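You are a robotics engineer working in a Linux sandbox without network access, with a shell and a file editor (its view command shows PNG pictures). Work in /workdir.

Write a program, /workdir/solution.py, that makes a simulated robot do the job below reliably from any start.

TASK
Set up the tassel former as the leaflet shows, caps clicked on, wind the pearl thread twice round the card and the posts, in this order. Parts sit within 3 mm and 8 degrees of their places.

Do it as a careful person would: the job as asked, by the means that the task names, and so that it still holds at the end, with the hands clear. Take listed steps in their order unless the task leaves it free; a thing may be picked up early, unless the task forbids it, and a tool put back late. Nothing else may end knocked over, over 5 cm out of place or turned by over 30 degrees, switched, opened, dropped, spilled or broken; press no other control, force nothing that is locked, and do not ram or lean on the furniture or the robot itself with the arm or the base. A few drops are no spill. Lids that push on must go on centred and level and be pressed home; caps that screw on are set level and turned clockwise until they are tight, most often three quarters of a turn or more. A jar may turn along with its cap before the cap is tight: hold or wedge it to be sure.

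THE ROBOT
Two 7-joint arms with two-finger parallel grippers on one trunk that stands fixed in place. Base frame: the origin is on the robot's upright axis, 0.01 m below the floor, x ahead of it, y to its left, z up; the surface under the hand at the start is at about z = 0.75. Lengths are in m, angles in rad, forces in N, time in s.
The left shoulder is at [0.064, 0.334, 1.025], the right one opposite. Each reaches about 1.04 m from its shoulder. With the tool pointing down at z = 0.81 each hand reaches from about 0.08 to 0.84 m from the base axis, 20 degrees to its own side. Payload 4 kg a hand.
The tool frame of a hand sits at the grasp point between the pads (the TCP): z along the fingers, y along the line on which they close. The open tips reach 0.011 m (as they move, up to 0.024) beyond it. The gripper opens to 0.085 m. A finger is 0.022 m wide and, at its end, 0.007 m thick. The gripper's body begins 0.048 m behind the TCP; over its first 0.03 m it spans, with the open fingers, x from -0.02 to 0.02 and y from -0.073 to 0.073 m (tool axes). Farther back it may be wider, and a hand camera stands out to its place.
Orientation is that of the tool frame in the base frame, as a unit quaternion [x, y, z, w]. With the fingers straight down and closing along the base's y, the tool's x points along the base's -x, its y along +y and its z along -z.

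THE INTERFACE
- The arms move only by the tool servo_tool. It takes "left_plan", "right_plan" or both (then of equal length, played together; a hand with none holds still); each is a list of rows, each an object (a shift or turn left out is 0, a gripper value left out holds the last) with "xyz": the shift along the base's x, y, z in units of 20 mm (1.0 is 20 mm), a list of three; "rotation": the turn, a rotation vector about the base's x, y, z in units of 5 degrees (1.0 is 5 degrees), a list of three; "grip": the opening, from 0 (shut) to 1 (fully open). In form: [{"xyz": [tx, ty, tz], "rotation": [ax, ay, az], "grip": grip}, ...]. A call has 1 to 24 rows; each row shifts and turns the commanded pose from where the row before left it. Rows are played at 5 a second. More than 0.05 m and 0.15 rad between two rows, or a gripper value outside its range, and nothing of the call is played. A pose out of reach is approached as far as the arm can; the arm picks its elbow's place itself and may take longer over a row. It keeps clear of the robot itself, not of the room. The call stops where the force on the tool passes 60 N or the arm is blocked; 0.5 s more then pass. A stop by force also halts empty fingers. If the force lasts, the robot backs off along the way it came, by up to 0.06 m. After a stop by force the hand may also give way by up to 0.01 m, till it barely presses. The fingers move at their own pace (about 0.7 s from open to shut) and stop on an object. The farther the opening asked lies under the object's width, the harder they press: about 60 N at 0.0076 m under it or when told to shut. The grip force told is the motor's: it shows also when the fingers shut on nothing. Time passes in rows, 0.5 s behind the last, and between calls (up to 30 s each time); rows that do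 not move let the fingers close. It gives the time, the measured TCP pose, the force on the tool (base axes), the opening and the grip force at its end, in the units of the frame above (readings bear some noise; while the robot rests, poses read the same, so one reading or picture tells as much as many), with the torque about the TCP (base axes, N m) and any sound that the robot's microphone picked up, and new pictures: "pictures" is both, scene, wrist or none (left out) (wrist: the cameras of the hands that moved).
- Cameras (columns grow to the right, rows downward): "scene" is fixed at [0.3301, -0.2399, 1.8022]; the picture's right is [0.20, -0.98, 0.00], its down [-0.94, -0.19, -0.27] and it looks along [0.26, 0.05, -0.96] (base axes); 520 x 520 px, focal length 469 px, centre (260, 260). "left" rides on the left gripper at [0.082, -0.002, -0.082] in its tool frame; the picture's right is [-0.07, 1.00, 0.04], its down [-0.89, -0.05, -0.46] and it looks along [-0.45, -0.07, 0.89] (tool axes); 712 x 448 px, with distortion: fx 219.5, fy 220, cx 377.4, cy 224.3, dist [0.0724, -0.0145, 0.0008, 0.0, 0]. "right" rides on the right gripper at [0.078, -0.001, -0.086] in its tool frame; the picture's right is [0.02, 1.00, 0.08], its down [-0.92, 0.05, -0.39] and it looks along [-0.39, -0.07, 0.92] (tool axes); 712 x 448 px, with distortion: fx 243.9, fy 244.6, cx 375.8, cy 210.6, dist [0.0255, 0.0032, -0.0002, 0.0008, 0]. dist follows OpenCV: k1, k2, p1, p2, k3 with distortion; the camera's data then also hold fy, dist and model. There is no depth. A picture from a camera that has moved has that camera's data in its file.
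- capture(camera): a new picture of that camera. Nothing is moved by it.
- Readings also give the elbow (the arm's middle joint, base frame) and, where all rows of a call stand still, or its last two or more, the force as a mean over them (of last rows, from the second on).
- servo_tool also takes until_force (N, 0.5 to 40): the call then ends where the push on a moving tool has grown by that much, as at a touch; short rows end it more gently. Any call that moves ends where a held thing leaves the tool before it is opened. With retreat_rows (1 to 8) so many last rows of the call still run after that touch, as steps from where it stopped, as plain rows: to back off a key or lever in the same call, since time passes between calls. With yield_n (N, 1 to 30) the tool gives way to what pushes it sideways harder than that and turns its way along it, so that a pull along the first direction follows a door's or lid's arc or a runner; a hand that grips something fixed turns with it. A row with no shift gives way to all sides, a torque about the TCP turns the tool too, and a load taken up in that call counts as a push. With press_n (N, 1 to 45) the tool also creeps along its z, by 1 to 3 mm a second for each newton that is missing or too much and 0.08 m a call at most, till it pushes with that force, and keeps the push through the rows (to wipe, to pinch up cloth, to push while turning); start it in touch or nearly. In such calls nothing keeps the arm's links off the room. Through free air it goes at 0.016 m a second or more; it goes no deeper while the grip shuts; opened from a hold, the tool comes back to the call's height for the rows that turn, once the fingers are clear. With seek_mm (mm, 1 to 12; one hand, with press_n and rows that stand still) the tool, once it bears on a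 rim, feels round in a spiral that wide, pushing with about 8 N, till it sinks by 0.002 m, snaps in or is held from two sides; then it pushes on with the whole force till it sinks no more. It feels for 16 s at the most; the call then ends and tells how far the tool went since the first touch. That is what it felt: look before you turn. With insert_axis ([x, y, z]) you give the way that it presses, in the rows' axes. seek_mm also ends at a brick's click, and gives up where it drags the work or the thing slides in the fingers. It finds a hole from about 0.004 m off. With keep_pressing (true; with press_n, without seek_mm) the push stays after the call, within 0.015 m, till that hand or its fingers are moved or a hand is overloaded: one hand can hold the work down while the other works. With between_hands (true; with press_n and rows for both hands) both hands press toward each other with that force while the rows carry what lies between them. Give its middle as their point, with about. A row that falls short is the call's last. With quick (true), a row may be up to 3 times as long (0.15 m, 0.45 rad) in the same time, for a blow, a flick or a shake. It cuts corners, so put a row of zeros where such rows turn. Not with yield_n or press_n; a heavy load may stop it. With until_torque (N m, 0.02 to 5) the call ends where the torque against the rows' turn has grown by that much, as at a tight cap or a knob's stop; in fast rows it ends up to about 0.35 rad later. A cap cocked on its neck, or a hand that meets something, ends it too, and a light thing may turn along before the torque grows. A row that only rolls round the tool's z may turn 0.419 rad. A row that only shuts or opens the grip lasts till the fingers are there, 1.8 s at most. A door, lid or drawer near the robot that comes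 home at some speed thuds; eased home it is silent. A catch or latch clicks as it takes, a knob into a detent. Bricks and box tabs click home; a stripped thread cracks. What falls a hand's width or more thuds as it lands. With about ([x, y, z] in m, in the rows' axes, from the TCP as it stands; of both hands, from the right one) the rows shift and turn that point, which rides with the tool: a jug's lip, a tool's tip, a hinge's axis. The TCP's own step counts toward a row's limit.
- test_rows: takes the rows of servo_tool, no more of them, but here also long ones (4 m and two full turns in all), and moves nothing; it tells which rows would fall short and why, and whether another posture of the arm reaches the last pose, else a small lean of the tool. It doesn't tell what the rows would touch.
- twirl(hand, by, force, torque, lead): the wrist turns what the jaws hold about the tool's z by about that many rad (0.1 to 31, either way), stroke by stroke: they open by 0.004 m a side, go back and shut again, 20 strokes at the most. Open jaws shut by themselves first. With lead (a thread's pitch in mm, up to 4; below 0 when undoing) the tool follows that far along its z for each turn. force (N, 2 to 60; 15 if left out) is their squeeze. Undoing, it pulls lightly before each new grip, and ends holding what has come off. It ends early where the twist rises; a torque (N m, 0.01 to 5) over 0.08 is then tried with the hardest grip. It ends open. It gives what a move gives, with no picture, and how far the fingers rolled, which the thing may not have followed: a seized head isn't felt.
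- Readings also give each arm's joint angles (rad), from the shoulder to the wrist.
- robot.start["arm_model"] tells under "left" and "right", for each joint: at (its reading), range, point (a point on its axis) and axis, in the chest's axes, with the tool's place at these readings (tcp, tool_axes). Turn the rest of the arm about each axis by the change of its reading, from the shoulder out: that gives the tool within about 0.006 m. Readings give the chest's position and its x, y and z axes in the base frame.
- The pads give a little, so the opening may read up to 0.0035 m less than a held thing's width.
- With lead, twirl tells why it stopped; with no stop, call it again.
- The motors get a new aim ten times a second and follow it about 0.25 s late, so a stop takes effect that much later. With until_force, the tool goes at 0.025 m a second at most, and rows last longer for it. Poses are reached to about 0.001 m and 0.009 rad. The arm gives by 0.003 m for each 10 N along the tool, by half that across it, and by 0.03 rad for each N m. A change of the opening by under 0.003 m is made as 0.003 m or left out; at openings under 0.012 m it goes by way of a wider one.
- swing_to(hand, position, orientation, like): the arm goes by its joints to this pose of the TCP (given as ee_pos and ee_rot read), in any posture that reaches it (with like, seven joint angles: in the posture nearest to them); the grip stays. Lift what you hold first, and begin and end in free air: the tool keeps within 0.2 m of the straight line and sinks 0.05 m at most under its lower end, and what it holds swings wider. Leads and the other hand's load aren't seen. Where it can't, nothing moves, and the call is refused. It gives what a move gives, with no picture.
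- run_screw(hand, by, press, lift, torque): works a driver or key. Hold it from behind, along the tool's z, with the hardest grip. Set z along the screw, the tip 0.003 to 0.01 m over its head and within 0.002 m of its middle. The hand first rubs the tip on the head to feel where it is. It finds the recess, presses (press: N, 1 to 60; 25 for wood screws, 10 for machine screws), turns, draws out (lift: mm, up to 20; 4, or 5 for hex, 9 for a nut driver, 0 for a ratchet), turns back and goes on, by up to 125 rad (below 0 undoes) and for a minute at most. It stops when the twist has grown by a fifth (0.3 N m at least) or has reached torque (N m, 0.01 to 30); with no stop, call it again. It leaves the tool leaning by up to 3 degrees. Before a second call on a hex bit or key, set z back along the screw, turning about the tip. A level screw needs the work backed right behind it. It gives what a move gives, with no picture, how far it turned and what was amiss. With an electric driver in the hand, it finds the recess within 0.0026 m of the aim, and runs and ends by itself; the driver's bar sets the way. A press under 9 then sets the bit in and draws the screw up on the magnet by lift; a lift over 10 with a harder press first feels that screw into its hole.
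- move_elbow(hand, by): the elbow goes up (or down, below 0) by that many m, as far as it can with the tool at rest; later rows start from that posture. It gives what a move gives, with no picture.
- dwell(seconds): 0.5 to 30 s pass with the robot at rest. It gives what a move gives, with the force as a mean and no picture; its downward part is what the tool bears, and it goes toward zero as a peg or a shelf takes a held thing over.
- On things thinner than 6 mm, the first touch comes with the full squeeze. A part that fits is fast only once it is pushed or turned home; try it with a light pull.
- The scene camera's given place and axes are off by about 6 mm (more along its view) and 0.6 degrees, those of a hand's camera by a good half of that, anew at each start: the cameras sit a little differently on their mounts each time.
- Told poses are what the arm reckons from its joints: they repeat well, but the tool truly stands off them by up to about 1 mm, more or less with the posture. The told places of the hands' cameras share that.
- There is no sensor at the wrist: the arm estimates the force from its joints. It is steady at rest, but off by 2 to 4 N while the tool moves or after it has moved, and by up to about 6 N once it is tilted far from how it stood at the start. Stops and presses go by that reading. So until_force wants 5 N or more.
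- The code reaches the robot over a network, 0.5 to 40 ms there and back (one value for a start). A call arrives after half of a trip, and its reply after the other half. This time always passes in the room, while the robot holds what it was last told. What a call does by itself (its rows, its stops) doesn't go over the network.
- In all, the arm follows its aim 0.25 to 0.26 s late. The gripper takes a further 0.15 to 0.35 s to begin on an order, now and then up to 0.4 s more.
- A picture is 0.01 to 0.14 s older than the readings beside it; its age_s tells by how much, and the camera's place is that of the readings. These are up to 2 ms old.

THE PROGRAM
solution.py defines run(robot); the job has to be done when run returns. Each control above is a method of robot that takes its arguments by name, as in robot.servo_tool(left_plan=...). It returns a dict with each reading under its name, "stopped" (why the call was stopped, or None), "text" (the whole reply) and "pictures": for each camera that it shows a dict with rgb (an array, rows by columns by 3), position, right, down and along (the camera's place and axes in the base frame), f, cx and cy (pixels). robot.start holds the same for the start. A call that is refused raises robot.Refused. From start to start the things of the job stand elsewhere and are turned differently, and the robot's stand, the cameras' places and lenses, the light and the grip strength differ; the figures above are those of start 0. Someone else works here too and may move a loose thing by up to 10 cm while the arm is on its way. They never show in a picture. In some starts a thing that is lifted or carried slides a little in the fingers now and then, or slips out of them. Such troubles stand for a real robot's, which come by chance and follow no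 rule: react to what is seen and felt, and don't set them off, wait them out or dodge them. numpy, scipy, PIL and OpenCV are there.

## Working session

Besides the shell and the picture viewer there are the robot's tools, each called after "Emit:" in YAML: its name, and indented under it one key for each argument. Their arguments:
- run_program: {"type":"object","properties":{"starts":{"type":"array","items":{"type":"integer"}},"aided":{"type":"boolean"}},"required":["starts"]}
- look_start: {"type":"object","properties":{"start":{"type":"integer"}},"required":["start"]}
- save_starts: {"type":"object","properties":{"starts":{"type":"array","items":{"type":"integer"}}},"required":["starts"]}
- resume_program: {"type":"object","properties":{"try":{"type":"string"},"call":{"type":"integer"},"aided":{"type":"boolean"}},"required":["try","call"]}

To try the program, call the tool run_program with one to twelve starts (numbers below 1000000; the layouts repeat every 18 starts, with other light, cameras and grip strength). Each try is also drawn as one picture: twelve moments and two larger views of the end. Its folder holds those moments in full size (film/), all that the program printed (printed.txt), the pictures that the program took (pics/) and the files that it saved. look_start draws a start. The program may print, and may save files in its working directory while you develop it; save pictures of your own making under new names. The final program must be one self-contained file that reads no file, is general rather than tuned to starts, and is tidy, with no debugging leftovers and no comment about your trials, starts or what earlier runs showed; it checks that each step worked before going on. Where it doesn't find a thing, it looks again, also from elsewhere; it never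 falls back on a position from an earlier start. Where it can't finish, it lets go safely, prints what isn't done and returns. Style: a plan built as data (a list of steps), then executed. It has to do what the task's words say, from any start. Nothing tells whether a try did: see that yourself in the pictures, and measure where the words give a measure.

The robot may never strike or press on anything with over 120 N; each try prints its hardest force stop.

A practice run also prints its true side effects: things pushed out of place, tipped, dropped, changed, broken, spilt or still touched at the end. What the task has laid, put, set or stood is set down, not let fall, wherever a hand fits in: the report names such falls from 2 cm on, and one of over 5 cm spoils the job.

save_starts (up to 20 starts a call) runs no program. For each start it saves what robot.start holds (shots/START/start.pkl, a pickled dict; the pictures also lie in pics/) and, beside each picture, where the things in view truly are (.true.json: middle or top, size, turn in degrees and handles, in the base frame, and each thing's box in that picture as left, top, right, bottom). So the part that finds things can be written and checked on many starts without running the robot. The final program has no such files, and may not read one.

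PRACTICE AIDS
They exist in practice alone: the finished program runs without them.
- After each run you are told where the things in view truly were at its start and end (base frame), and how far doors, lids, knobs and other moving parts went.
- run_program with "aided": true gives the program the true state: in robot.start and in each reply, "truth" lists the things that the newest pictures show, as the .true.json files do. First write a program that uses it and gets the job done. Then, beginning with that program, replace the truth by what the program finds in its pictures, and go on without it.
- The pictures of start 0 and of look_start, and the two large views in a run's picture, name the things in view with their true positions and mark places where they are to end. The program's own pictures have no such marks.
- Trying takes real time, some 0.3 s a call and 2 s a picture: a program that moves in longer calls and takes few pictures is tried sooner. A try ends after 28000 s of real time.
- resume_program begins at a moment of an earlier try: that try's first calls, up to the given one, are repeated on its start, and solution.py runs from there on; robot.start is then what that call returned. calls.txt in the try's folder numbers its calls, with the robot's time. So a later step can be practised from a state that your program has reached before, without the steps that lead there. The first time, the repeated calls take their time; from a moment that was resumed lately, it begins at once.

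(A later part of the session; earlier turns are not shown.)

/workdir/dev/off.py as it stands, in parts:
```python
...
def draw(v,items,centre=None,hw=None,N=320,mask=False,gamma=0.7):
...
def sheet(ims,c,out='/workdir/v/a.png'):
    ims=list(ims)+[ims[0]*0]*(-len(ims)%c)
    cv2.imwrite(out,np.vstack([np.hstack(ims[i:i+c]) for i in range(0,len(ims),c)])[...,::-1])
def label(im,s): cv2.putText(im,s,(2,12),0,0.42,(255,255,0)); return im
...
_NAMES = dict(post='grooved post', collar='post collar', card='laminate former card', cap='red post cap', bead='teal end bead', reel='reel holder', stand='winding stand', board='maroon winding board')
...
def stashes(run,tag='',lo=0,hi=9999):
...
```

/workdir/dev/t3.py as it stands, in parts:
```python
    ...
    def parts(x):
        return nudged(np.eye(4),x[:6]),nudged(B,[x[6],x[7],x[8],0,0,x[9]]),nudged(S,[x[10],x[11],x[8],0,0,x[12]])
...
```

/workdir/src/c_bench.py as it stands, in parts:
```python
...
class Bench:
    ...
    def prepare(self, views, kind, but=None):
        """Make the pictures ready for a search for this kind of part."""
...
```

```bash
cd /workdir; sed -n 301,560p src/f_job.py; cat dev/devtail.py dev/off.py dev/build.py dev/ed.py
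```

```text
        arm.hold[1, 3] = 0
        arm.go(raised(arm.pose, 0.03), 0.01)

    def release(self, arm, rise):
        part, arm.part = arm.part, None
        part.pose = arm.pose @ arm.hold
        arm.grip(max(arm.gap + 0.007, 0.012))
        arm.move([(raised(arm.pose, 0.02), 0.008), (raised(arm.pose, rise), 0.02)])

    def set_down(self, arm, put):
        self.travel(arm, raised(put, 0.03), step=0.012 if arm.part.kind == "bead" else 0.03)
        arm.move([(raised(put, 0.006), 0.005), (raised(put, -0.003), 0.0015)], until_force=5)
        self.release(arm, 0.06)

    def fetch(self, kind, plan):
        """Take a part by the grasp that plan(part) gives; where that is awkward, first lay the part anew."""
        bench = self.bench
        for laid in range(6):
            if self.stuck:
                (part, views), self.stuck = self.stuck, None
            else:
                loose = [part for part in bench.parts if part.kind == kind and part.seat is None] or [self.hunt(kind)]
                part = min(loose, key=lambda part: part.misses + getattr(plan(part), "cost", 9))
                views = self.inspect(part)
            stash("plan " + kind, views, part)  #DEV
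            grasp = direct = plan(part)
            if not direct or not (laid or part.upright):
                grasp = cheapest(filter(None, [direct, plan_to_spot(bench, self.arms, part)]))
            if grasp is None:
                part.misses += 1
                raise Trouble(f"the fingers cannot get at the {kind}")
            note(" plan", grasp is direct, grasp.arm.name, grasp.cost, grasp.arm.angles(grasp.pick), grasp.end_lean, grasp.opening / MM, grasp.short)  #DEV
            self.pick(part, grasp, views)
            if grasp is direct:
                return grasp
            self.set_down(grasp.arm, grasp.put)
            part.misses = 0
        raise Trouble(f"the {kind} does not come to lie as needed")

    def recover(self):
        """After a trouble: put back what is still held, and get both hands up."""
        for arm in self.arms:
            with contextlib.suppress(Trouble):
                if arm.holding and arm.part.kind != "bead":
                    back = arm.origin @ inv(arm.hold)
                    self.travel(arm, raised(back, 0.03))
                    self.lower(arm, back, FEELERS, 0.018)
            with contextlib.suppress(Trouble):
                if arm.holding:
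                    arm.go(raised(arm.pose, self.bench.table - arm.pose[2, 3]), 0.002, until_force=5)
                    self.release(arm, 0.06)
            with contextlib.suppress(Trouble):
                if arm.part:
                    self.bench.parts.remove(arm.part)
                    self.lost_at, arm.part = arm.pose[:3, 3], None
                if arm.pose[2, 3] < WORK_HEIGHT + 0.12:
                    arm.go(raised(arm.pose, 0.05), 0.015)
                if arm.twisted:
                    arm.go(raised(arm.pose, WORK_HEIGHT + 0.23 - arm.pose[2, 3]), 0.04)
                    arm.swing(self.rest_pose(arm))

    # ------------------------------------------------------------ building

    def seat_goal(self, arm, side):
        """The tool pose at which the held part is in its seat."""
        part = arm.part
        seat, now = seat_pose(self.bench, part.kind, side), arm.pose @ arm.hold
        if part.kind in ROUND:
            level = Rotation.align_vectors(Z, now[:3, 2])[0].as_matrix()
            return frame(seat[:3, 3], level @ now[:3, :3]) @ inv(arm.hold)
        alike = [seat @ turn(axis, 180) for axis in (0 * Z, X, Y, Z)]
        return min(alike, key=lambda pose: norm(pose[:3, :3] - now[:3, :3])) @ inv(arm.hold)

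    def line_up(self, arm, side, side_view=None):
        """Hold the part over its seat, by what both cameras see; gives the tool pose at the seat."""
        hover = HANDLING[arm.part.kind].hover * self.bench.k
        for _ in range(4):
            self.measure_hold(arm, [arm.look(), side_view or arm.other.look()])
            goal, side_view = self.seat_goal(arm, side), None
            over, skin = arm.eased(raised(goal, hover)[None])[0], carry(arm.hold, arm.part.shape.skin)
            if norm(carry(over, skin) - carry(arm.pose, skin), axis=1).max() < 0.003:
                break
            arm.go(over, 0.005)
        return goal

    def lower(self, arm, goal, feelers, entry, short=0):
        """Lower the held part along its guide, feeling for the way in. Tells whether it got there."""
        legs = [(entry - 0.008, 0.002), (short + 0.004, 0.005), (short or -0.003, 0.002)]
        for shift in feelers:
            aim = frame(self.bench.stand[:3, :2] @ shift * MM) @ goal
            arm.go(raised(aim, entry + 0.003), 0.003)
            for force in (6, 10, 15):
                left = arm.pose[2, 3] - goal[2, 3]
                arm.move([(raised(aim, left), 1)] + [(raised(aim, height), step) for height, step in legs
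                                                     if height < left], until_force=force)
                left = arm.pose[2, 3] - goal[2, 3]
                note(" lower", shift, force, "left", left / MM, "entry", entry / MM, (arm.pose - aim)[:2, 3] / MM, arm.read("ft_force"))  #DEV
                if left < short + 0.0045:
                    return True
                if left > entry - 0.005:
                    break
            arm.go(raised(arm.pose, max(entry + 0.007 - left, 0.003)), 0.005)
        return False

    def click(self, arm):
        """Press the held cap down on its pin. Tells whether it was heard to click."""
        arm.grip(0)
        for step in (0.003, 0.005):
            before = arm.pose  #DEV
            arm.go(raised(arm.pose, -0.04), step, until_force=40)
            note(" click", arm.heard, (arm.pose - before)[:3, 3] / MM, arm.read("ft_force"), arm.reading["stopped"])  #DEV
            if "snap" in arm.heard or "click" in arm.heard:
                return True
        return False

    def mount(self, kind, side):
        """Bring a part of this kind to its seat."""
        bench = self.bench
        grasp = self.fetch(kind, lambda part: plan_to_seat(bench, self.arms, part, side))
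        arm, hover, entry = grasp.arm, HANDLING[kind].hover * bench.k, HANDLING[kind].entry * bench.k
        self.travel(arm, raised(grasp.put, hover - grasp.short), step=0.03)
        side_view = self.watch(arm.other)
        for feelers in (FEELERS[:1], FEELERS[:5], FEELERS):
            if self.lower(arm, self.line_up(arm, side, side_view), feelers, entry, grasp.short):
                break
            arm.go(raised(self.seat_goal(arm, side), hover), 0.005)
            side_view = None
        else:
            raise Trouble(f"the {kind} does not go into its place")
        if kind == "cap" and self.click(arm):
            self.clicked.add(side)
        arm.part.seat = side
        self.release(arm, max(bench.stand[2, 3] + 0.185 - arm.pose[2, 3], 0.03))

    def is_seated(self, kind, side):
        """Look whether a part of this kind is in the seat; note one that is stuck on the way there."""
        bench = self.bench
        put = [part for part in bench.parts if (part.kind, part.seat) == (kind, side)]
        part = Part(kind, bench.shapes[kind], seat_pose(bench, kind, side))
        bench.parts = [other for other in bench.parts if other not in put] + [part]
        try:
            views = self.look_round(part.place, 0.14, FRONT_VIEWS)
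            stash("seated " + kind, views, part, side=side)  #DEV
            self.register(views)
        finally:
            bench.parts.remove(part)
        bench.prepare(views, kind)
        seat, doubt = seat_pose(bench, kind, side), spread(0.8, 0.8, 0.8, 1, 1, 1)
        heights = np.arange(0, HANDLING[kind].entry + 3, 1.5) * bench.k
        poses = np.array([raised(seat, height) for height in heights])
        part.pose = refine(views, part.shape, climb(views, part.shape, poses, doubt, unlikely=0.05 * (heights > 0)), doubt)
        note(" SEATED", kind, versus(kind, part.pose), (part.pose - seat)[:3, 3] / MM, support(views, part.shape, part.pose[None]))  #DEV
        show("seated", views, part.shape, part.pose)  #DEV
        if support(views, part.shape, part.pose[None])[0] < 0.1:
            self.lost_at = part.place if put else self.lost_at
            return False
        bench.parts.append(part)
        if part.pose[2, 3] - seat[2, 3] > (0.001 if kind == "cap" and side not in self.clicked else 0.003):
            self.stuck = part, views
            return False
        part.pose, part.seat = seat, side
        return True

    # ------------------------------------------------------------ winding

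    def bead_bearing(self, place):
        return self.wound + wrap(bearing(carry(inv(self.bench.stand), place)) - self.wound)

    def wind(self):
        """Lead the bead clockwise round the former at the card's height, and lay it down beside it."""
        bench, arm = self.bench, self.right
        grasp = self.fetch("bead", lambda bead: cheapest(grasps(bench, arm, bead, 0, 0)))
        bead, axes = arm.part, attitude(bearing(bench.stand[:3, 0]), 25)
        self.wound = self.bead_bearing(bead.place)
        bearings, places = winding_way(self.wound, min(self.wound - 1, WINDING_END))
        self.travel(arm, frame(carry(bench.stand, places[0]) - axes @ arm.hold[:3, 3], axes), step=0.012)
        self.register([arm.look()])
        poses = [frame(place - axes @ arm.hold[:3, 3], axes) for place in carry(bench.stand, places)]
        for start in range(1, len(poses), 12):
            self.wound = bearings[start:start + 12].mean()
            arm.move([(pose, 0.02) for pose in poses[start:start + 12]])
            note(" wind", self.wound, arm.gap / MM, arm.read("ft_force"))  #DEV
        self.wound = bearings[-1]
        for spot in carry(bench.stand, lattice([-0.025, -0.04, -0.055, -0.07], [-0.088], [8.6 * bench.k])):
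            laid = with_put(bench, bead, grasp._replace(cost=0), [spot], bearing(bench.stand[:3, 0]) + span(40, 20), 0.05)
            if laid.cost < 2:
                break
        note(" lay", laid.cost, carry(inv(bench.stand), spot), arm.angles(laid.put))  #DEV
        self.set_down(arm, laid.put)

    def is_wound(self):
        """Look whether the bead lies at the end of the second turn, and the thread crosses the card."""
        bench = self.bench
        beads = [part for part in bench.parts if part.kind == "bead"]
        if self.wound > WINDING_END + 30 or not beads:
            return False
        self.inspect(beads[0])
        views = self.look_round(carry(bench.stand, 0.065 * Z), 0.14, FRONT_VIEWS)
        stash("wound", views)  #DEV
        show("wound", views + self.look_round(carry(bench.stand, 0.065 * Z), 0.14, [(0.3, -0.5)]), bench.shapes["stand"], bench.stand, lift=0.05)  #DEV
        note(" WOUND", self.bead_bearing(beads[0].place), bench.strands(views), bench.last)  #DEV
        return self.bead_bearing(beads[0].place) < WINDING_END + 30 and bench.strands(views) > 0


class Step(NamedTuple):
    aim: str
    do: Callable
    check: Callable
    arguments: tuple = ()


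PLAN = [
    Step("find the things", Job.survey, Job.is_parked),
    Step("right post in its socket", Job.mount, Job.is_seated, ("post", -1)),
    Step("left post in its socket", Job.mount, Job.is_seated, ("post", 1)),
    Step("collar on the right post", Job.mount, Job.is_seated, ("collar", -1)),
    Step("collar on the left post", Job.mount, Job.is_seated, ("collar", 1)),
    Step("card in the grooves", Job.mount, Job.is_seated, ("card", 0)),
    Step("cap clicked on the right post", Job.mount, Job.is_seated, ("cap", -1)),
    Step("cap clicked on the left post", Job.mount, Job.is_seated, ("cap", 1)),
    Step("thread wound twice round", Job.wind, Job.is_wound),
    Step("hands clear", Job.park, Job.is_parked),
]
TRIES = 6


def attempt(job, step, action):
    """Run one of a step's actions; after a trouble, make things safe and give None."""
    try:
        return action(job, *step.arguments)
    except Trouble as trouble:
        print(f"{step.aim}: {trouble}")
        job.recover()
        return None


def run(robot):
    job = Job(robot)
    for number, step in enumerate(PLAN):
        note("==", step.aim); stash("step %d" % number)  #DEV
        for _ in range(TRIES):
            attempt(job, step, step.do)
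            if attempt(job, step, step.check):
                break
        else:
            if job.bench:
                attempt(job, PLAN[-1], Job.park)
            print("Not done:", "; ".join(step.aim for step in PLAN[number:-1]))
            return
    print("The former is set up and the thread is wound twice round it.")


# ---- development only ----
import pickle as _pk, time as _time, traceback as _tb, builtins as _bi
_S = dict(n=0, truth={}, clock=0, f=None, rec=[], ims=[], t0=_time.time())
_NAMES = dict(post='grooved post', collar='post collar', card='laminate former card', cap='red post cap', bead='teal end bead', reel='reel holder', stand='winding stand', board='maroon winding board')
def _fmt(a):
    if isinstance(a, (float, np.floating)): return '%.2f' % a if abs(a) < 2 else '%.1f' % a
    if isinstance(a, (list, tuple, np.ndarray)): return '[' + ' '.join(map(_fmt, a)) + ']'
    return str(a)
def note(*a):
    if _S['f'] is None: _S['f'] = open('log.txt', 'w')
    _S['f'].write('#%d ' % _S['n'] + ' '.join(map(_fmt, a)) + '\n'); _S['f'].flush()
def print(*a):
    note('!!', *a); _bi.print(*a)
def versus(kind, pose):
    ts = _S['truth'].get(_NAMES[kind])
    if not ts: return '-'
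    n, ts = ts
    p = pose[:3, 3] + (kind == 'post') * 0.0043 * pose[:3, 2]
    t = min(ts, key=lambda t: norm(p - t['centre'])); c = np.array(t['centre'])
    if kind in ('stand', 'reel'): c[2] = t['foot_top_z'][0]
    return '<%.1f %.1f %.1f y%.0f t%.0f/%d%s>' % (*(p - c) * 1000, wrap(bearing(pose[:3, 1]) - t['yaw'], 180) * (kind not in ('cap', 'bead', 'reel')), angle(pose[:3, 2], Z), t['tilt'], '' if n == _S['n'] else ' old')
def show(tag, views, shape, pose, N=200, lift=0):
    for v in views:
        im = (255 * (np.clip(v.rgb - BLACK, 0, 255) / 255.) ** 0.7).astype(np.uint8)
        c = carry(inv(v.pose), pose[:3, 3] + lift * Z); r = max(0.03, 1.25 * np.abs(shape.skin).max()) * v.camera.focal[0] / max(c[2], 0.02); k = N / 2 / r; o = v.camera.project(c)[0] - r
        im = cv2.warpAffine(im, np.array([[k, 0, -o[0] * k], [0, k, -o[1] * k]]), (N, N), flags=cv2.INTER_CUBIC)
        px, n, l = outline(v, shape, (inv(v.pose) @ pose)[None])
        for (a, b), w in zip((px[0] - o) * k, l[0]):
            if w > 0 and not lift: cv2.line(im, tuple(((a * .75 + b * .25) * 16).astype(int)), tuple(((a * .25 + b * .75) * 16).astype(int)), (0, 255, 255), 1, cv2.LINE_AA, 4)
        cv2.putText(im, '%d %s' % (_S['n'], tag), (2, 12), 0, 0.42, (255, 255, 0)); _S['ims'].append((_S['n'], tag, im))
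class _Rec:
    def __init__(s, robot):
        s.r = robot; s.Refused = robot.Refused; s.start = s.keep('start', {}, robot.start)
    def keep(s, name, kw, r):
        r = dict(r); d = {}
        for t in r.get('truth') or []:
            if 'centre' in t and 'tilt' in t: d.setdefault(t['name'], []).append(t)
        if r.get('pictures'): _S['truth'].update({k: (_S['n'], v) for k, v in d.items()})
        q = dict(r); q['pictures'] = {c: {k: v for k, v in p.items() if k != 'rgb'} for c, p in (r.get('pictures') or {}).items()}
        _S['rec'].append((name, kw, q)); r.pop('truth', None); _S['clock'] = r.get('clock', _S['clock'])
        if r.get('heard') or (r.get('stopped') and 'until_force' not in kw): note('   heard/stop', r.get('heard'), str(r.get('stopped'))[:60])
        return r
    def __getattr__(s, name):
        def f(**kw):
            _S['n'] += 1
            return s.keep(name, kw, getattr(s.r, name)(**kw))
        return f
_run, _init, _look = run, Job.__init__, Arm.look
def _init2(job, robot):
    _init(job, robot); _S['job'] = job; _S['stash'] = []
def _look2(arm):
    v = _look(arm); v.n, v.name = _S['n'], arm.name; return v
Job.__init__, Arm.look = _init2, _look2
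def stash(tag, views=(), part=None, **more):
    job = _S['job']; b = job.bench
    if b is None: return
    ix = lambda p: b.parts.index(p) if p in b.parts else None
    _S['stash'].append(copy.deepcopy(dict(n=_S['n'], tag=tag, more=more, part=ix(part), truth=_S['truth'],
        bench={k: v for k, v in vars(b).items() if k not in ('shapes', 'parts')}, parts=[{k: v for k, v in vars(p).items() if k != 'shape'} for p in b.parts],
        job={k: v for k, v in vars(job).items() if k not in ('arms', 'left', 'right', 'bench')},
        views=[dict(n=v.n, name=v.name, told=v.told, robot_boxes=v.robot_boxes, tool=v.tool, gap=v.gap) for v in views],
        arms={a.name: dict(part=ix(a.part), hold=a.hold, width=a.width, cam={k: getattr(a.camera, k) for k in ('mount', 'white', 'felt')}) for a in job.arms})))
def run(robot):
    try: _run(_Rec(robot))
    except Exception: print(_tb.format_exc()[-700:])
    finally:
        note('END clock', _S['clock'], 'cpu', _time.process_time(), 'wall', _time.time() - _S['t0'])
        _pk.dump(_S['rec'], open('rec.pkl', 'wb')); _pk.dump(_S['ims'], open('ims.pkl', 'wb')); _pk.dump(_S['stash'], open('stash.pkl', 'wb'))
# offline helpers
import sys,pickle,glob,time
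SRC=sorted(glob.glob('/workdir/src/[a-z]_*.py'))
exec(compile(''.join(open(f).read() for f in SRC),'all','exec'))
np.set_printoptions(precision=2,suppress=True,linewidth=200)
def load(run):
    L=pickle.load(open(f'/workdir/runs/{run}/log.pkl','rb')); return L
def mkview(d,cams):
    c=cams.get(d['cam']) or cams.setdefault(d['cam'],Camera(d))
    if d['cam']=='scene': v=View(c,d)
    else:
        T=frame(d['p'],d['R']); v=View(c,d,[(T@p,h) for p,h in gripper_boxes(d['gap'],carry(inv(T),d['position']))],T,d['gap'])
    v.d=d; return v
def true(d,name): return [t for t in d['truth'] if name in t['name'] and 'centre' in t]
def tpose(t,foot=False):
    p=np.array(t['centre'],float)
    if foot: p[2]=t['foot_top_z'][0]
    return frame(p)@turn(Z,wrap(t['yaw']-90,180))
def draw(v,items,centre=None,hw=None,N=320,mask=False,gamma=0.7):
    im=(255*(np.clip(v.rgb-BLACK,0,255)/255.)**gamma).astype(np.uint8)
    if mask: im[cv2.resize(v.depth,im.shape[1::-1],interpolation=0)<8,2]=160
    if centre is None: k=1;o=np.zeros(2)
    else:
        c=carry(inv(v.pose),centre); r=hw*v.camera.focal[0]/max(c[2],0.02); k=N/2/r; o=v.camera.project(c)[0]-r
        im=cv2.warpAffine(im,np.array([[k,0,-o[0]*k],[0,k,-o[1]*k]]),(N,N),flags=cv2.INTER_CUBIC)
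    im=np.ascontiguousarray(im)
    for sh,T in items:
        px,n,l=outline(v,sh,(inv(v.pose)@T)[None])
        for (a,b),w in zip((px[0]-o)*k,l[0]):
            if w>0: cv2.line(im,tuple(((a*.8+b*.2)*16).astype(int)),tuple(((a*.2+b*.8)*16).astype(int)),(0,255,255),1,cv2.LINE_AA,4)
    return im
def sheet(ims,c,out='/workdir/v/a.png'):
    ims=list(ims)+[ims[0]*0]*(-len(ims)%c)
    cv2.imwrite(out,np.vstack([np.hstack(ims[i:i+c]) for i in range(0,len(ims),c)])[...,::-1])
def label(im,s): cv2.putText(im,s,(2,12),0,0.42,(255,255,0)); return im
RUNS=['008_start%d'%i for i in (0,1,4,5,6,7,8,68)]
def setup(run):
    """cameras calibrated from the true places"""
    L=load(run);cams={}
    V=[mkview(d,cams) for d in L if d['tag']=='calib']; d=V[4].d
    tb=true(d,'board')[0]; s=tb['size'][0]/0.48; S=tpose(true(d,'stand')[0],True); B=tpose(tb); B[2,3]=S[2,3]
    sh=make_shapes(s); PAD=pad_shape()
    F=[mkview(x,cams) for x in [d for d in L if d['tag']=='calib'][:1]+[d for d in L if d['tag']=='fingers'][2:]]
    for v in V: v.expect(None)
    for FF,re in (([],(8,6,4,3,2)),(F,(6,4,3,2,1.5))):
        parts=lambda x:(nudged(cams['right'].mount,x[:6]),nudged(B,[x[6],x[7],x[8],0,0,x[9]]),nudged(S,[x[10],x[11],x[8],0,0,x[12]]))
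        def layout(x):
            m,b,st=parts(x); k=np.diag([1+x[13]]*3+[1])
            return [(v,sh[n],inv(v.told@m)@T@k) for v in V for n,T in (('board',b),('stand',st))]+[(v,PAD,inv(v.told@m)@v.tool@np.diag([1,k,1,1])@frame([0,v.gap/2,tip_reach(v.gap)])) for v in FF for k in (1,-1)]
        x=settle(layout,[.004]*3+[.007]*3+[.01,.01,.01,.03,.01,.01,.03,.02],re)
        cams['right'].mount,B,S=parts(x)
    info=(cams['right'].mount[:3,3]*1000,(S-tpose(true(d,'stand')[0],True))[:3,3]*1000,round(x[13]*100,2))
    return L,cams,s,sh,B,S,info
def bench_of(run):
    L=load(run);cams={}
    sv=mkview([d for d in L if d['tag']=='survey'][1],cams)
    b=Bench.discover(sv)
    V=[sv]+[mkview(d,cams) for d in L if d['tag']=='calib']
    F=[mkview(x,cams) for x in [d for d in L if d['tag']=='calib'][:1]+[d for d in L if d['tag']=='fingers'][2:]]
    b.calibrate(V,F,False); b.lf=b.find_leaflet(V[:6])
    return L,cams,b,V
def err(part,tr):
    key=dict(post='grooved',card='lamin').get(part.kind,part.kind)
    ts=[t for t in tr if key in t['name'] and 'centre' in t]
    if not ts: return 'no truth'
    t=min(ts,key=lambda t:norm(part.place-t['centre']))
    return f"{(part.place+(part.kind=="post")*.0043*part.pose[:3,2]-t["centre"])*1000} yaw {wrap(bearing(part.pose[:3,1])-t['yaw'],180):.1f} tilt {angle(part.pose[:3,2],Z):.0f}/{t['tilt']}"
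import os
def rdir(run): return '/workdir/runs/%s_start%s'%tuple(run.split('_'))
_NAMES = dict(post='grooved post', collar='post collar', card='laminate former card', cap='red post cap', bead='teal end bead', reel='reel holder', stand='winding stand', board='maroon winding board')
def pic(run,R,n,c): return sorted(glob.glob('%s/pics/*_%s.png'%(rdir(run),c)),key=lambda f:int(f.split('/')[-1].split('_')[0]))[sum(c in x[2]['pictures'] for x in R[:n])]
def reply(run,R,n):
    r=dict(R[n][2]); r['pictures']={c:dict(p,rgb=cv2.imread(pic(run,R,n,c))[...,::-1].copy()) for c,p in r['pictures'].items()}; return r
class Fake:
    class Refused(Exception): pass
    class End(BaseException): pass
    def __init__(s,run,stop=9999):
        s.run,s.n,s.stop=run,0,stop; s.R=pickle.load(open(rdir(run)+'/rec.pkl','rb')); s.start=reply(run,s.R,0)
    def __getattr__(s,name):
        def f(**kw):
            s.n+=1
            if s.n>s.stop or s.R[s.n][0]!=name: raise s.End((s.n,name))
            return reply(s.run,s.R,s.n)
        return f
def note(*a,**k): pass
show=stash=versus=note
def stashes(run,tag='',lo=0,hi=9999):
    fk=Fake(run); job=Job(fk)
    for s in pickle.load(open(rdir(run)+'/stash.pkl','rb')):
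        if tag not in s['tag'] or not lo<=s['n']<=hi: continue
        b=job.bench=Bench(s['bench']['board'],s['bench']['stand'],s['bench']['scale']); vars(b).update(s['bench']); vars(job).update(s['job'])
        for d in s['parts']:
            p=Part(d['kind'],b.shapes[d['kind']],d['pose']); vars(p).update(d); b.parts.append(p)
        for n in range(s['n']+1): job.right.reading.update({k:v for k,v in fk.R[n][2].items() if k!='pictures'})
        for a in job.arms:
            d=s['arms'][a.name]; vars(a.camera).update(d['cam']); a.hold,a.width=d['hold'],d['width']; a.part=None if d['part'] is None else b.parts[d['part']]
        V=[]
        for d in s['views']:
            v=View(getattr(job,d['name']).camera,reply(run,fk.R,d['n'])['pictures'][d['name']],d['robot_boxes'],d['tool'],d['gap']); v.told=d['told']; v.n=d['n']; V.append(v)
        yield s,job,V,None if s['part'] is None else b.parts[s['part']]
def vs(s,kind,pose):
    n,ts=s['truth'][_NAMES[kind]]; p=pose[:3,3]+(kind=='post')*0.0043*pose[:3,2]; t=min(ts,key=lambda t:norm(p-t['centre'])); c=np.array(t['centre'])
    if kind in('stand','reel'): c[2]=t['foot_top_z'][0]
    return np.r_[(p-c)*1000,wrap(bearing(pose[:3,1])-t['yaw'],180)*(kind not in('cap','bead','reel')),angle(pose[:3,2],Z),t['tilt']]
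import sys,glob
s=''.join(open(f).read() for f in sorted(glob.glob('/workdir/src/[a-z]_*.py')))
if 'final' in sys.argv: s=''.join(l for l in s.splitlines(True) if '#DEV' not in l)
else:
    s+=open('/workdir/dev/devtail.py').read()
    for f in sys.argv[1:]: s+=open(f).read()
compile(s,'solution','exec'); open('/workdir/solution.py','w').write(s)
def sub(f,*pairs):
    f='/workdir/src/'+f; s=open(f).read()
    for a,b in zip(pairs[::2],pairs[1::2]):
        assert s.count(a)==1,(s.count(a),a)
        s=s.replace(a,b)
    open(f,'w').write(s)
def between(f,a,b,new):
    f='/workdir/src/'+f; s=open(f).read(); assert s.count(a)==1,(s.count(a),a); i=s.index(a); j=s.index(b,i+1) if b else len(s)
    open(f,'w').write(s[:i]+new+s[j:])
```

```bash
cd /workdir/dev; cat t27.py t28.py; python3 t27.py 014_36; head -40 ../runs/014_start36/log.txt | cut -c1-170
```

```text
from off import *
from off import _NAMES
ims=[]
for run in sys.argv[1:]:
  for s,job,V,part in stashes(run,'survey'):
    b=job.bench; b.parts=[p for p in b.parts if p.kind!='collar']; b.prepare(V,'collar')
    v=V[1]; ims.append(cv2.resize(draw(v,[])[:300],None,fx=.5,fy=.5,interpolation=3)); r=v.rgb; v.rgb=np.repeat((v.match[...,None]+1)*127,3,2); ims.append(cv2.resize(draw(v,[])[:300],None,fx=.5,fy=.5,interpolation=3)); v.rgb=r
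sheet(ims,4)
from off import *
from off import _NAMES
seen=set()
for d in sorted(glob.glob('/workdir/runs/01[1-9]_start*')):
    run=d.split('/')[-1].replace('start','')
    if run[4:] in seen: continue
    seen.add(run[4:])
    for s,job,V,part in stashes(run,'survey'):
        b=job.bench; k=s['truth'][_NAMES['board']][1][0]['size'][0]/.48; o=[]
        def tone(P):
            T=[v.read(v.tone,P) for v in V]; return np.concatenate([t[m] for t,m in T])-V[0].camera.white
        for t in s['truth'][_NAMES['collar']][1]:
            T=b.rested(b.shapes['collar'],tpose(t)[None])[0]; o.append(tone(carry(T,np.array([[13*np.cos(a),13*np.sin(a),6] for a in np.arange(4)*np.pi/2]+[[12*i,12*j,6] for i in(-1,1) for j in(-1,1)])*b.k)))
        f=tone(carry(b.board,lattice(span(100,10),[-100,110,140,170,200],[0])*b.k)); o=np.concatenate(o); mad=lambda x:1.48*np.median(np.abs(x-np.median(x,0)),0)
        print(run,'%.3f %.3f'%(b.scale,k),'felt',np.median(f,0),mad(f),'collar-felt',np.median(o,0)-np.median(f,0),mad(o))
#0 == find the things
#22 stand <-0.9 -0.3 -0.6 y-0 t0/0> scale 0.93 [1.05 -0.73 -3.8]
#22 survey post [0.82 0.73 0.68 0.55 0.26] <-1.1 -0.7 0.3 y0 t0/0>
#22 survey post [0.74 0.57 0.26 0.21 0.07] <-0.8 -0.8 -0.1 y0 t0/0>
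#22 survey cap [1.10 1.03 0.97 0.90] <-1.5 0.4 -0.2 y0 t4/0>
#22 survey cap [1.03 0.90] <-0.3 -0.6 0.1 y-0 t10/0>
#22 survey collar [0.33 0.22 0.15 0.28 0.18] None
#22 survey collar [0.33 0.22 0.15 0.28 0.18] None
#35 survey bead [1.03 0.98] <1.1 -1.0 -3.0 y-0 t88/0>
#36 == right post in its socket
#41 inspect post [0.91] <-1.4 -1.0 0.2 y-1 t0/0>
#41  plan True right 0.04 [-10.1 30.0 -0.03] 29.9 30.7 0
#43  over <-1.0 -0.4 0.2 y-0 t0/0> [0.46]
#45  gap 16.8 16.7 [0.08 -0.60 0.32]
#49 watch [-0.09 0.16 0.23] [-50.0 55.7 0.09] 0.55
#50  register <-0.7 0.2 -0.7 y0 t0/0> [0.70 0.76]
#50  held [0.17 0.22 0.54] [0.03 -0.08 0.18] <-0.4 -0.3 -0.1 y-0 t0/0> [0.39 0.59]
#52  lower [0 0] 6 left 0.48 entry 18.5 [0.15 0.00] [2.3 -1.40 1.00]
#61  register <-0.5 0.3 -0.4 y-0 t0/0> [0.87 0.73]
#61  SEATED post <-0.4 -0.7 -0.1 y-0 t0/0> [0.18 -0.42 0.34] [0.93]
#61 == left post in its socket
#65 inspect post [0.89] <-0.8 -0.6 0.3 y-0 t0/0>
#65  plan True right 0.22 [3.9 30.0 0.04] 29.8 30.7 0
#67  over <-0.6 -0.4 0.3 y0 t0/0> [0.28]
#69  gap 16.8 16.7 [-0.29 0.24 -0.12]
#73 watch [-0.09 0.16 0.23] [-49.6 56.0 0.16] 0.54
#74  register <-1.0 0.2 -0.4 y-0 t0/0> [0.51 0.66]
#74  held [-0.12 0.41 0.05] [-0.02 -0.53 -0.38] <-0.5 -0.2 1.1 y0 t1/1> [0.38 0.72]
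#76  lower [0 0] 6 left 18.2 entry 18.5 [0.43 -0.42] [2.5 -1.90 0.90]
#80  register <-1.0 -0.2 -0.4 y-0 t0/0> [0.51 0.66]
#80  held [0.02 0.06 -0.25] [0.02 -0.09 -0.07] <-1.2 0.3 0.5 y0 t0/1> [0.25 0.70]
#82  lower [0 0] 6 left 0.93 entry 18.5 [-0.47 -0.12] [1.20 -1.00 0.60]
#91  register <-0.5 -0.1 -0.3 y-0 t0/0> [0.70 0.74]
#91  SEATED post <-0.3 0.3 -0.0 y0 t0/0> [0.12 -0.16 0.25] [0.86]
#91 == collar on the right post
#107 hunt collar [0.28 0.24 0.28 0.26 0.24 0.24] None
#117 hunt collar [0.38 0.30 0.34 0.28 0.27 0.26] <-0.6 0.6 1.2 y-0 t1/0>
#125 inspect collar [0.24] <-0.6 -0.3 -0.1 y-0 t1/0>
#125  search [0.26 0.22 0.22 0.18 0.17] None
#125 !! collar on the right post: the collar is not where it was
```

View /workdir/v/a.png

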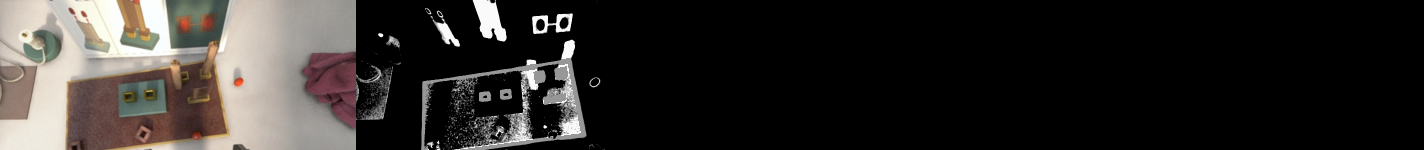

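```bash
cd /workdir/dev; python3 - <<'EOF'
from off import *
from off import _NAMES
ims=[]
for run in ['014_36','013_15','014_27','014_41']:
  for s,job,V,part in stashes(run,'survey'):
    b=job.bench
    for t in s['truth'][_NAMES['collar']][1][:2]:
        for v in (V[1],V[3],V[6]):
            ims.append(label(draw(v,[],np.array(t['centre']),0.06,220),run))
sheet(ims,6)
EOF
python3 t28.py
```

```text
011_2 0.944 0.942 felt [-1.21  0.39 -0.12] [0.2  0.08 0.02] collar-felt [ 0.19 -0.04  0.43] [0.28 0.1  0.21]
011_8 0.991 0.990 felt [-1.01  0.58 -0.24] [0.2  0.12 0.05] collar-felt [ 0.29 -0.07  0.39] [0.19 0.05 0.08]
012_0 0.926 0.927 felt [-1.13  0.45 -0.16] [0.26 0.1  0.03] collar-felt [ 0.29 -0.15  0.39] [0.25 0.08 0.15]
012_1 0.953 0.952 felt [-1.22  0.37 -0.05] [0.24 0.09 0.02] collar-felt [ 0.58 -0.18  0.22] [0.21 0.06 0.09]
012_14 0.946 0.946 felt [-1.26  0.48 -0.25] [0.19 0.09 0.03] collar-felt [ 0.14 -0.11  0.68] [0.22 0.07 0.18]
012_3 0.955 0.956 felt [-1.06  0.47 -0.18] [0.15 0.09 0.04] collar-felt [ 0.1  -0.13  0.26] [0.23 0.08 0.08]
012_4 0.983 0.983 felt [-1.08  0.39 -0.2 ] [0.18 0.09 0.04] collar-felt [ 0.16 -0.04  0.46] [0.29 0.09 0.13]
012_5 0.984 0.983 felt [-1.32  0.45 -0.24] [0.22 0.12 0.04] collar-felt [ 0.32 -0.11  0.52] [0.27 0.04 0.11]
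012_6 0.957 0.956 felt [-1.16  0.37 -0.19] [0.14 0.07 0.03] collar-felt [ 0.06 -0.02  0.48] [0.3  0.08 0.17]
012_7 0.935 0.935 felt [-1.28  0.36 -0.08] [0.24 0.09 0.02] collar-felt [ 0.24 -0.02  0.46] [0.28 0.05 0.09]
013_10 0.976 0.975 felt [-1.42  0.49 -0.13] [0.2  0.09 0.03] collar-felt [ 0.44 -0.14  0.14] [0.38 0.13 0.08]
013_11 0.947 0.948 felt [-0.99  0.43 -0.14] [0.24 0.09 0.02] collar-felt [ 0.19 -0.16  0.18] [0.28 0.14 0.1 ]
013_12 0.982 0.981 felt [-1.14  0.41 -0.16] [0.18 0.09 0.02] collar-felt [-0.05  0.04  0.34] [0.17 0.08 0.13]
013_13 0.975 0.977 felt [-1.01  0.45 -0.17] [0.22 0.11 0.02] collar-felt [ 0.14 -0.18  0.22] [0.44 0.09 0.07]
013_15 0.941 0.938 felt [-1.08  0.38 -0.07] [0.17 0.06 0.01] collar-felt [ 0.29 -0.01  0.09] [0.36 0.09 0.06]
013_16 0.931 0.931 felt [-1.3   0.32 -0.09] [0.22 0.06 0.02] collar-felt [0.19 0.06 0.35] [0.18 0.05 0.08]
013_17 0.896 0.925 felt [-0.99  0.37 -0.22] [0.2  0.08 0.03] collar-felt [-0.06 -0.11  0.42] [0.38 0.12 0.19]
013_18 0.929 0.927 felt [-1.    0.44 -0.26] [0.24 0.08 0.04] collar-felt [ 0.3  -0.14  0.36] [0.36 0.09 0.14]
013_9 0.981 0.981 felt [-1.08  0.41 -0.15] [0.21 0.08 0.02] collar-felt [0.35 0.01 0.31] [0.24 0.12 0.17]
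014_23 0.983 0.983 felt [-1.12  0.47 -0.16] [0.2  0.1  0.03] collar-felt [ 0.25 -0.03  0.39] [0.26 0.06 0.09]
014_25 0.936 0.935 felt [-1.31  0.44 -0.19] [0.21 0.09 0.03] collar-felt [ 0.18 -0.08  0.4 ] [0.32 0.08 0.12]
014_27 0.981 0.981 felt [-1.35  0.36 -0.11] [0.22 0.07 0.01] collar-felt [0.38 0.03 0.25] [0.35 0.14 0.18]
014_32 0.944 0.946 felt [-1.07  0.48 -0.18] [0.16 0.1  0.04] collar-felt [ 0.17 -0.08  0.31] [0.19 0.08 0.06]
014_33 0.941 0.938 felt [-1.24  0.37 -0.08] [0.18 0.08 0.01] collar-felt [ 0.33 -0.02  0.16] [0.38 0.12 0.09]
014_35 0.927 0.925 felt [-1.16  0.37 -0.04] [0.16 0.08 0.02] collar-felt [ 0.1  -0.11  0.14] [0.39 0.13 0.07]
014_36 0.926 0.927 felt [-1.44  0.4   0.  ] [0.23 0.1  0.06] collar-felt [ 0.54 -0.1   0.04] [0.27 0.12 0.09]
014_41 0.986 0.983 felt [-1.34  0.4  -0.07] [0.21 0.09 0.03] collar-felt [ 0.2  -0.02  0.26] [0.25 0.09 0.12]
014_43 0.936 0.935 felt [-1.19  0.36 -0.2 ] [0.19 0.08 0.04] collar-felt [ 0.24 -0.03  0.23] [0.3  0.08 0.04]
014_54 0.928 0.927 felt [-1.11  0.37 -0.13] [0.24 0.08 0.02] collar-felt [ 0.48 -0.07  0.24] [0.35 0.09 0.08]
```

View /workdir/v/a.png

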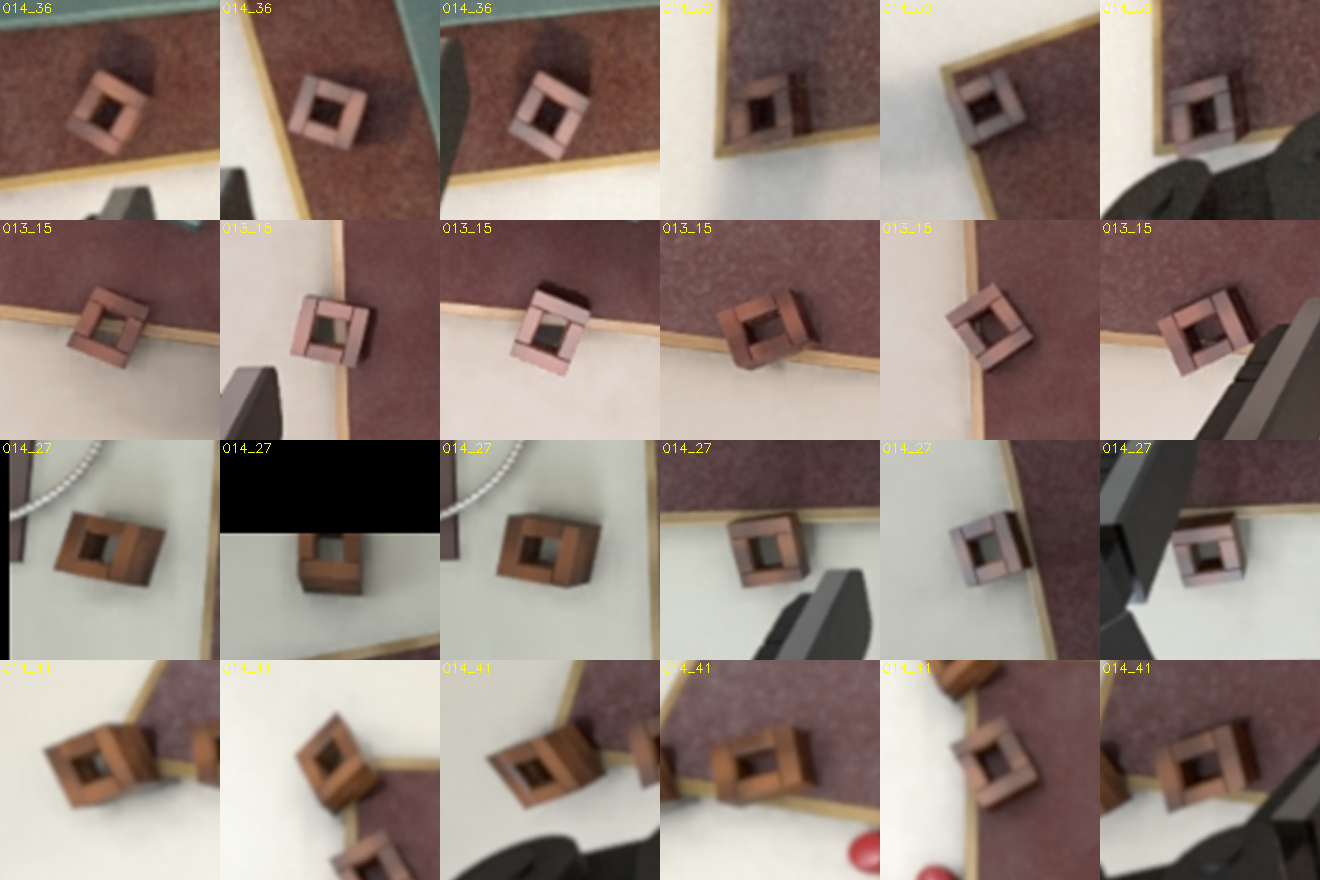

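```bash
cd /workdir/dev; grep -h "SEATED card" ../runs/01[2-4]_start*/log.txt | awk '{print $NF}' | tr '\n' ' '; echo; for k in post collar cap; do grep -h "SEATED $k" ../runs/01[3-4]_start*/log.txt | awk '{print $NF}' | sort | tr -d '[]' | tr '\n' ' '; echo; done; python3 - <<'EOF'
from off import *
ims=[]
for run in ['014_27','014_35']:
  for s,job,V,part in stashes(run,'seated card'):
    b=job.bench; b.parts.remove(part); b.prepare(V,'card')
    for v in V:
        ims.append(label(draw(v,[(part.shape,part.pose)],part.place,0.07,300),run)); r=v.rgb; v.rgb=np.repeat((v.match[...,None]+1)*127,3,2); ims.append(draw(v,[],part.place,0.07,300)); v.rgb=r
    break
sheet(ims,4)
EOF
grep "stand <" ../runs/01[2-4]_start*/log.txt | cut -c9-
```

```text
[0.29] [0.35] [0.47] [-0.05] [-0.05] [-0.02] [-0.02] [-0.07] [-0.03] [-0.04] [0.00] [0.60] [0.47] [0.53] [0.52] [0.45] [0.53] [0.38] [0.35] [0.41] [0.54] [0.45] [0.19] [0.44] [0.51] [0.10] [0.09] [0.09] [0.08] [0.09] [0.08] [0.45] [0.28] [0.17] [0.34] [0.25] [0.46] 
-0.34 -0.36 -0.37 0.75 0.78 0.80 0.81 0.82 0.83 0.83 0.84 0.85 0.85 0.85 0.85 0.86 0.86 0.86 0.86 0.86 0.86 0.87 0.87 0.87 0.88 0.88 0.89 0.89 0.89 0.89 0.91 0.93 0.93 0.93 0.93 0.93 0.94 0.94 0.95 0.96 0.97 0.97 0.97 0.97 0.98 0.98 0.98 0.98 0.98 0.98 0.99 1.01 1.03 1.04 
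-0.01 -0.01 -0.08 0.00 0.01 0.01 0.01 0.01 0.01 0.01 0.03 0.03 0.04 0.04 0.04 0.04 0.04 0.05 0.05 0.35 0.36 0.36 0.38 0.38 0.39 0.39 0.39 0.40 0.40 0.40 0.40 0.41 0.41 0.41 0.41 0.42 0.42 0.43 0.43 0.43 0.44 0.44 0.44 0.44 0.44 0.44 0.46 0.47 0.47 0.47 0.47 0.47 0.48 0.48 0.49 0.49 0.53 
-0.32 -0.33 -0.36 -0.37 -0.38 -0.38 -0.39 -0.39 -0.39 -0.40 -0.42 1.04 1.05 1.05 1.06 1.08 1.09 1.09 1.10 1.10 1.11 1.11 1.11 1.12 1.13 1.13 1.14 1.14 1.14 1.14 1.14 1.14 1.14 1.15 1.15 1.15 1.16 1.16 1.17 1.17 1.17 1.17 1.18 1.19 1.19 1.20 1.20 1.21 
012_start0/log.txt:#22 stand <0.5 0.5 -2.0 y-0 t0/0> scale 0.93 [0.43 -4.4 0.82]
012_start1/log.txt:#22 stand <-0.5 -0.2 -0.9 y0 t0/0> scale 0.95 [1.45 0.53 5.8]
012_start14/log.txt:#22 stand <0.6 -0.3 -1.2 y-0 t0/0> scale 0.95 [-0.17 -2.5 -2.8]
012_start3/log.txt:#22 stand <0.2 0.4 -0.8 y0 t0/0> scale 0.96 [1.76 -2.6 -4.7]
012_start4/log.txt:#22 stand <0.1 0.0 -0.4 y-0 t0/0> scale 0.98 [4.8 -1.19 6.0]
012_start5/log.txt:#22 stand <0.6 1.0 -0.9 y-0 t0/0> scale 0.98 [-0.02 1.05 5.1]
012_start6/log.txt:#22 stand <-0.2 0.4 -1.4 y-0 t0/0> scale 0.96 [-0.07 -0.09 -3.2]
012_start7/log.txt:#22 stand <0.7 1.1 -0.7 y-0 t0/0> scale 0.94 [2.5 -3.5 0.82]
013_start10/log.txt:#23 stand <-0.7 1.1 -0.9 y0 t0/0> scale 0.98 [0.07 0.65 2.8]
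013_start11/log.txt:#22 stand <0.0 -0.0 -0.6 y0 t0/0> scale 0.95 [-1.96 -0.77 2.4]
013_start12/log.txt:#23 stand <0.3 -0.0 -0.6 y-0 t0/0> scale 0.98 [-0.47 2.6 2.1]
013_start13/log.txt:#22 stand <-0.9 -1.7 -0.1 y0 t0/0> scale 0.98 [2.6 -0.72 -5.7]
013_start15/log.txt:#23 stand <0.8 0.2 -1.1 y0 t0/0> scale 0.94 [-0.87 -4.6 -3.7]
013_start16/log.txt:#23 stand <-0.7 -0.7 -0.7 y-1 t0/0> scale 0.93 [-1.17 -0.68 -4.1]
013_start17/log.txt:#22 stand <1.0 -0.9 -0.1 y0 t0/0> scale 0.90 [0.23 -2.3 5.5]
013_start18/log.txt:#23 stand <0.4 0.2 -1.3 y-0 t0/0> scale 0.93 [-2.8 -3.0 1.33]
013_start3/log.txt:#23 stand <0.1 0.3 -0.9 y0 t0/0> scale 0.96 [1.80 -2.4 -4.5]
013_start4/log.txt:#22 stand <0.4 0.0 -0.8 y-0 t0/0> scale 0.98 [4.6 -1.43 6.2]
013_start5/log.txt:#23 stand <0.4 0.9 -0.6 y-0 t0/0> scale 0.98 [0.01 1.51 5.2]
013_start9/log.txt:#23 stand <0.3 -0.1 -0.9 y0 t0/0> scale 0.98 [2.00 -1.23 -2.5]
014_start23/log.txt:#23 stand <-0.3 -0.0 -1.9 y-0 t0/0> scale 0.98 [-0.50 -3.3 -2.8]
014_start25/log.txt:#22 stand <0.2 -0.3 -0.7 y-0 t0/0> scale 0.94 [0.70 0.86 -5.3]
014_start27/log.txt:#23 stand <0.2 0.5 -1.0 y0 t0/0> scale 0.98 [0.99 -1.33 -8.0]
014_start32/log.txt:#23 stand <-0.6 -1.4 -1.1 y-1 t0/0> scale 0.94 [2.2 0.09 0.35]
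014_start33/log.txt:#23 stand <1.3 0.8 -1.6 y0 t0/0> scale 0.94 [0.06 0.75 5.0]
014_start35/log.txt:#22 stand <0.3 0.5 -0.6 y0 t0/0> scale 0.93 [1.01 -0.88 3.5]
014_start36/log.txt:#22 stand <-0.9 -0.3 -0.6 y-0 t0/0> scale 0.93 [1.05 -0.73 -3.8]
014_start41/log.txt:#23 stand <3.3 1.5 -1.4 y-0 t0/0> scale 0.99 [4.4 0.27 -3.2]
014_start43/log.txt:#22 stand <-0.3 0.3 -1.3 y-0 t0/0> scale 0.94 [-2.3 -4.8 2.3]
014_start54/log.txt:#23 stand <-0.0 -0.2 -0.9 y-0 t0/0> scale 0.93 [3.0 -2.0 -4.9]
```

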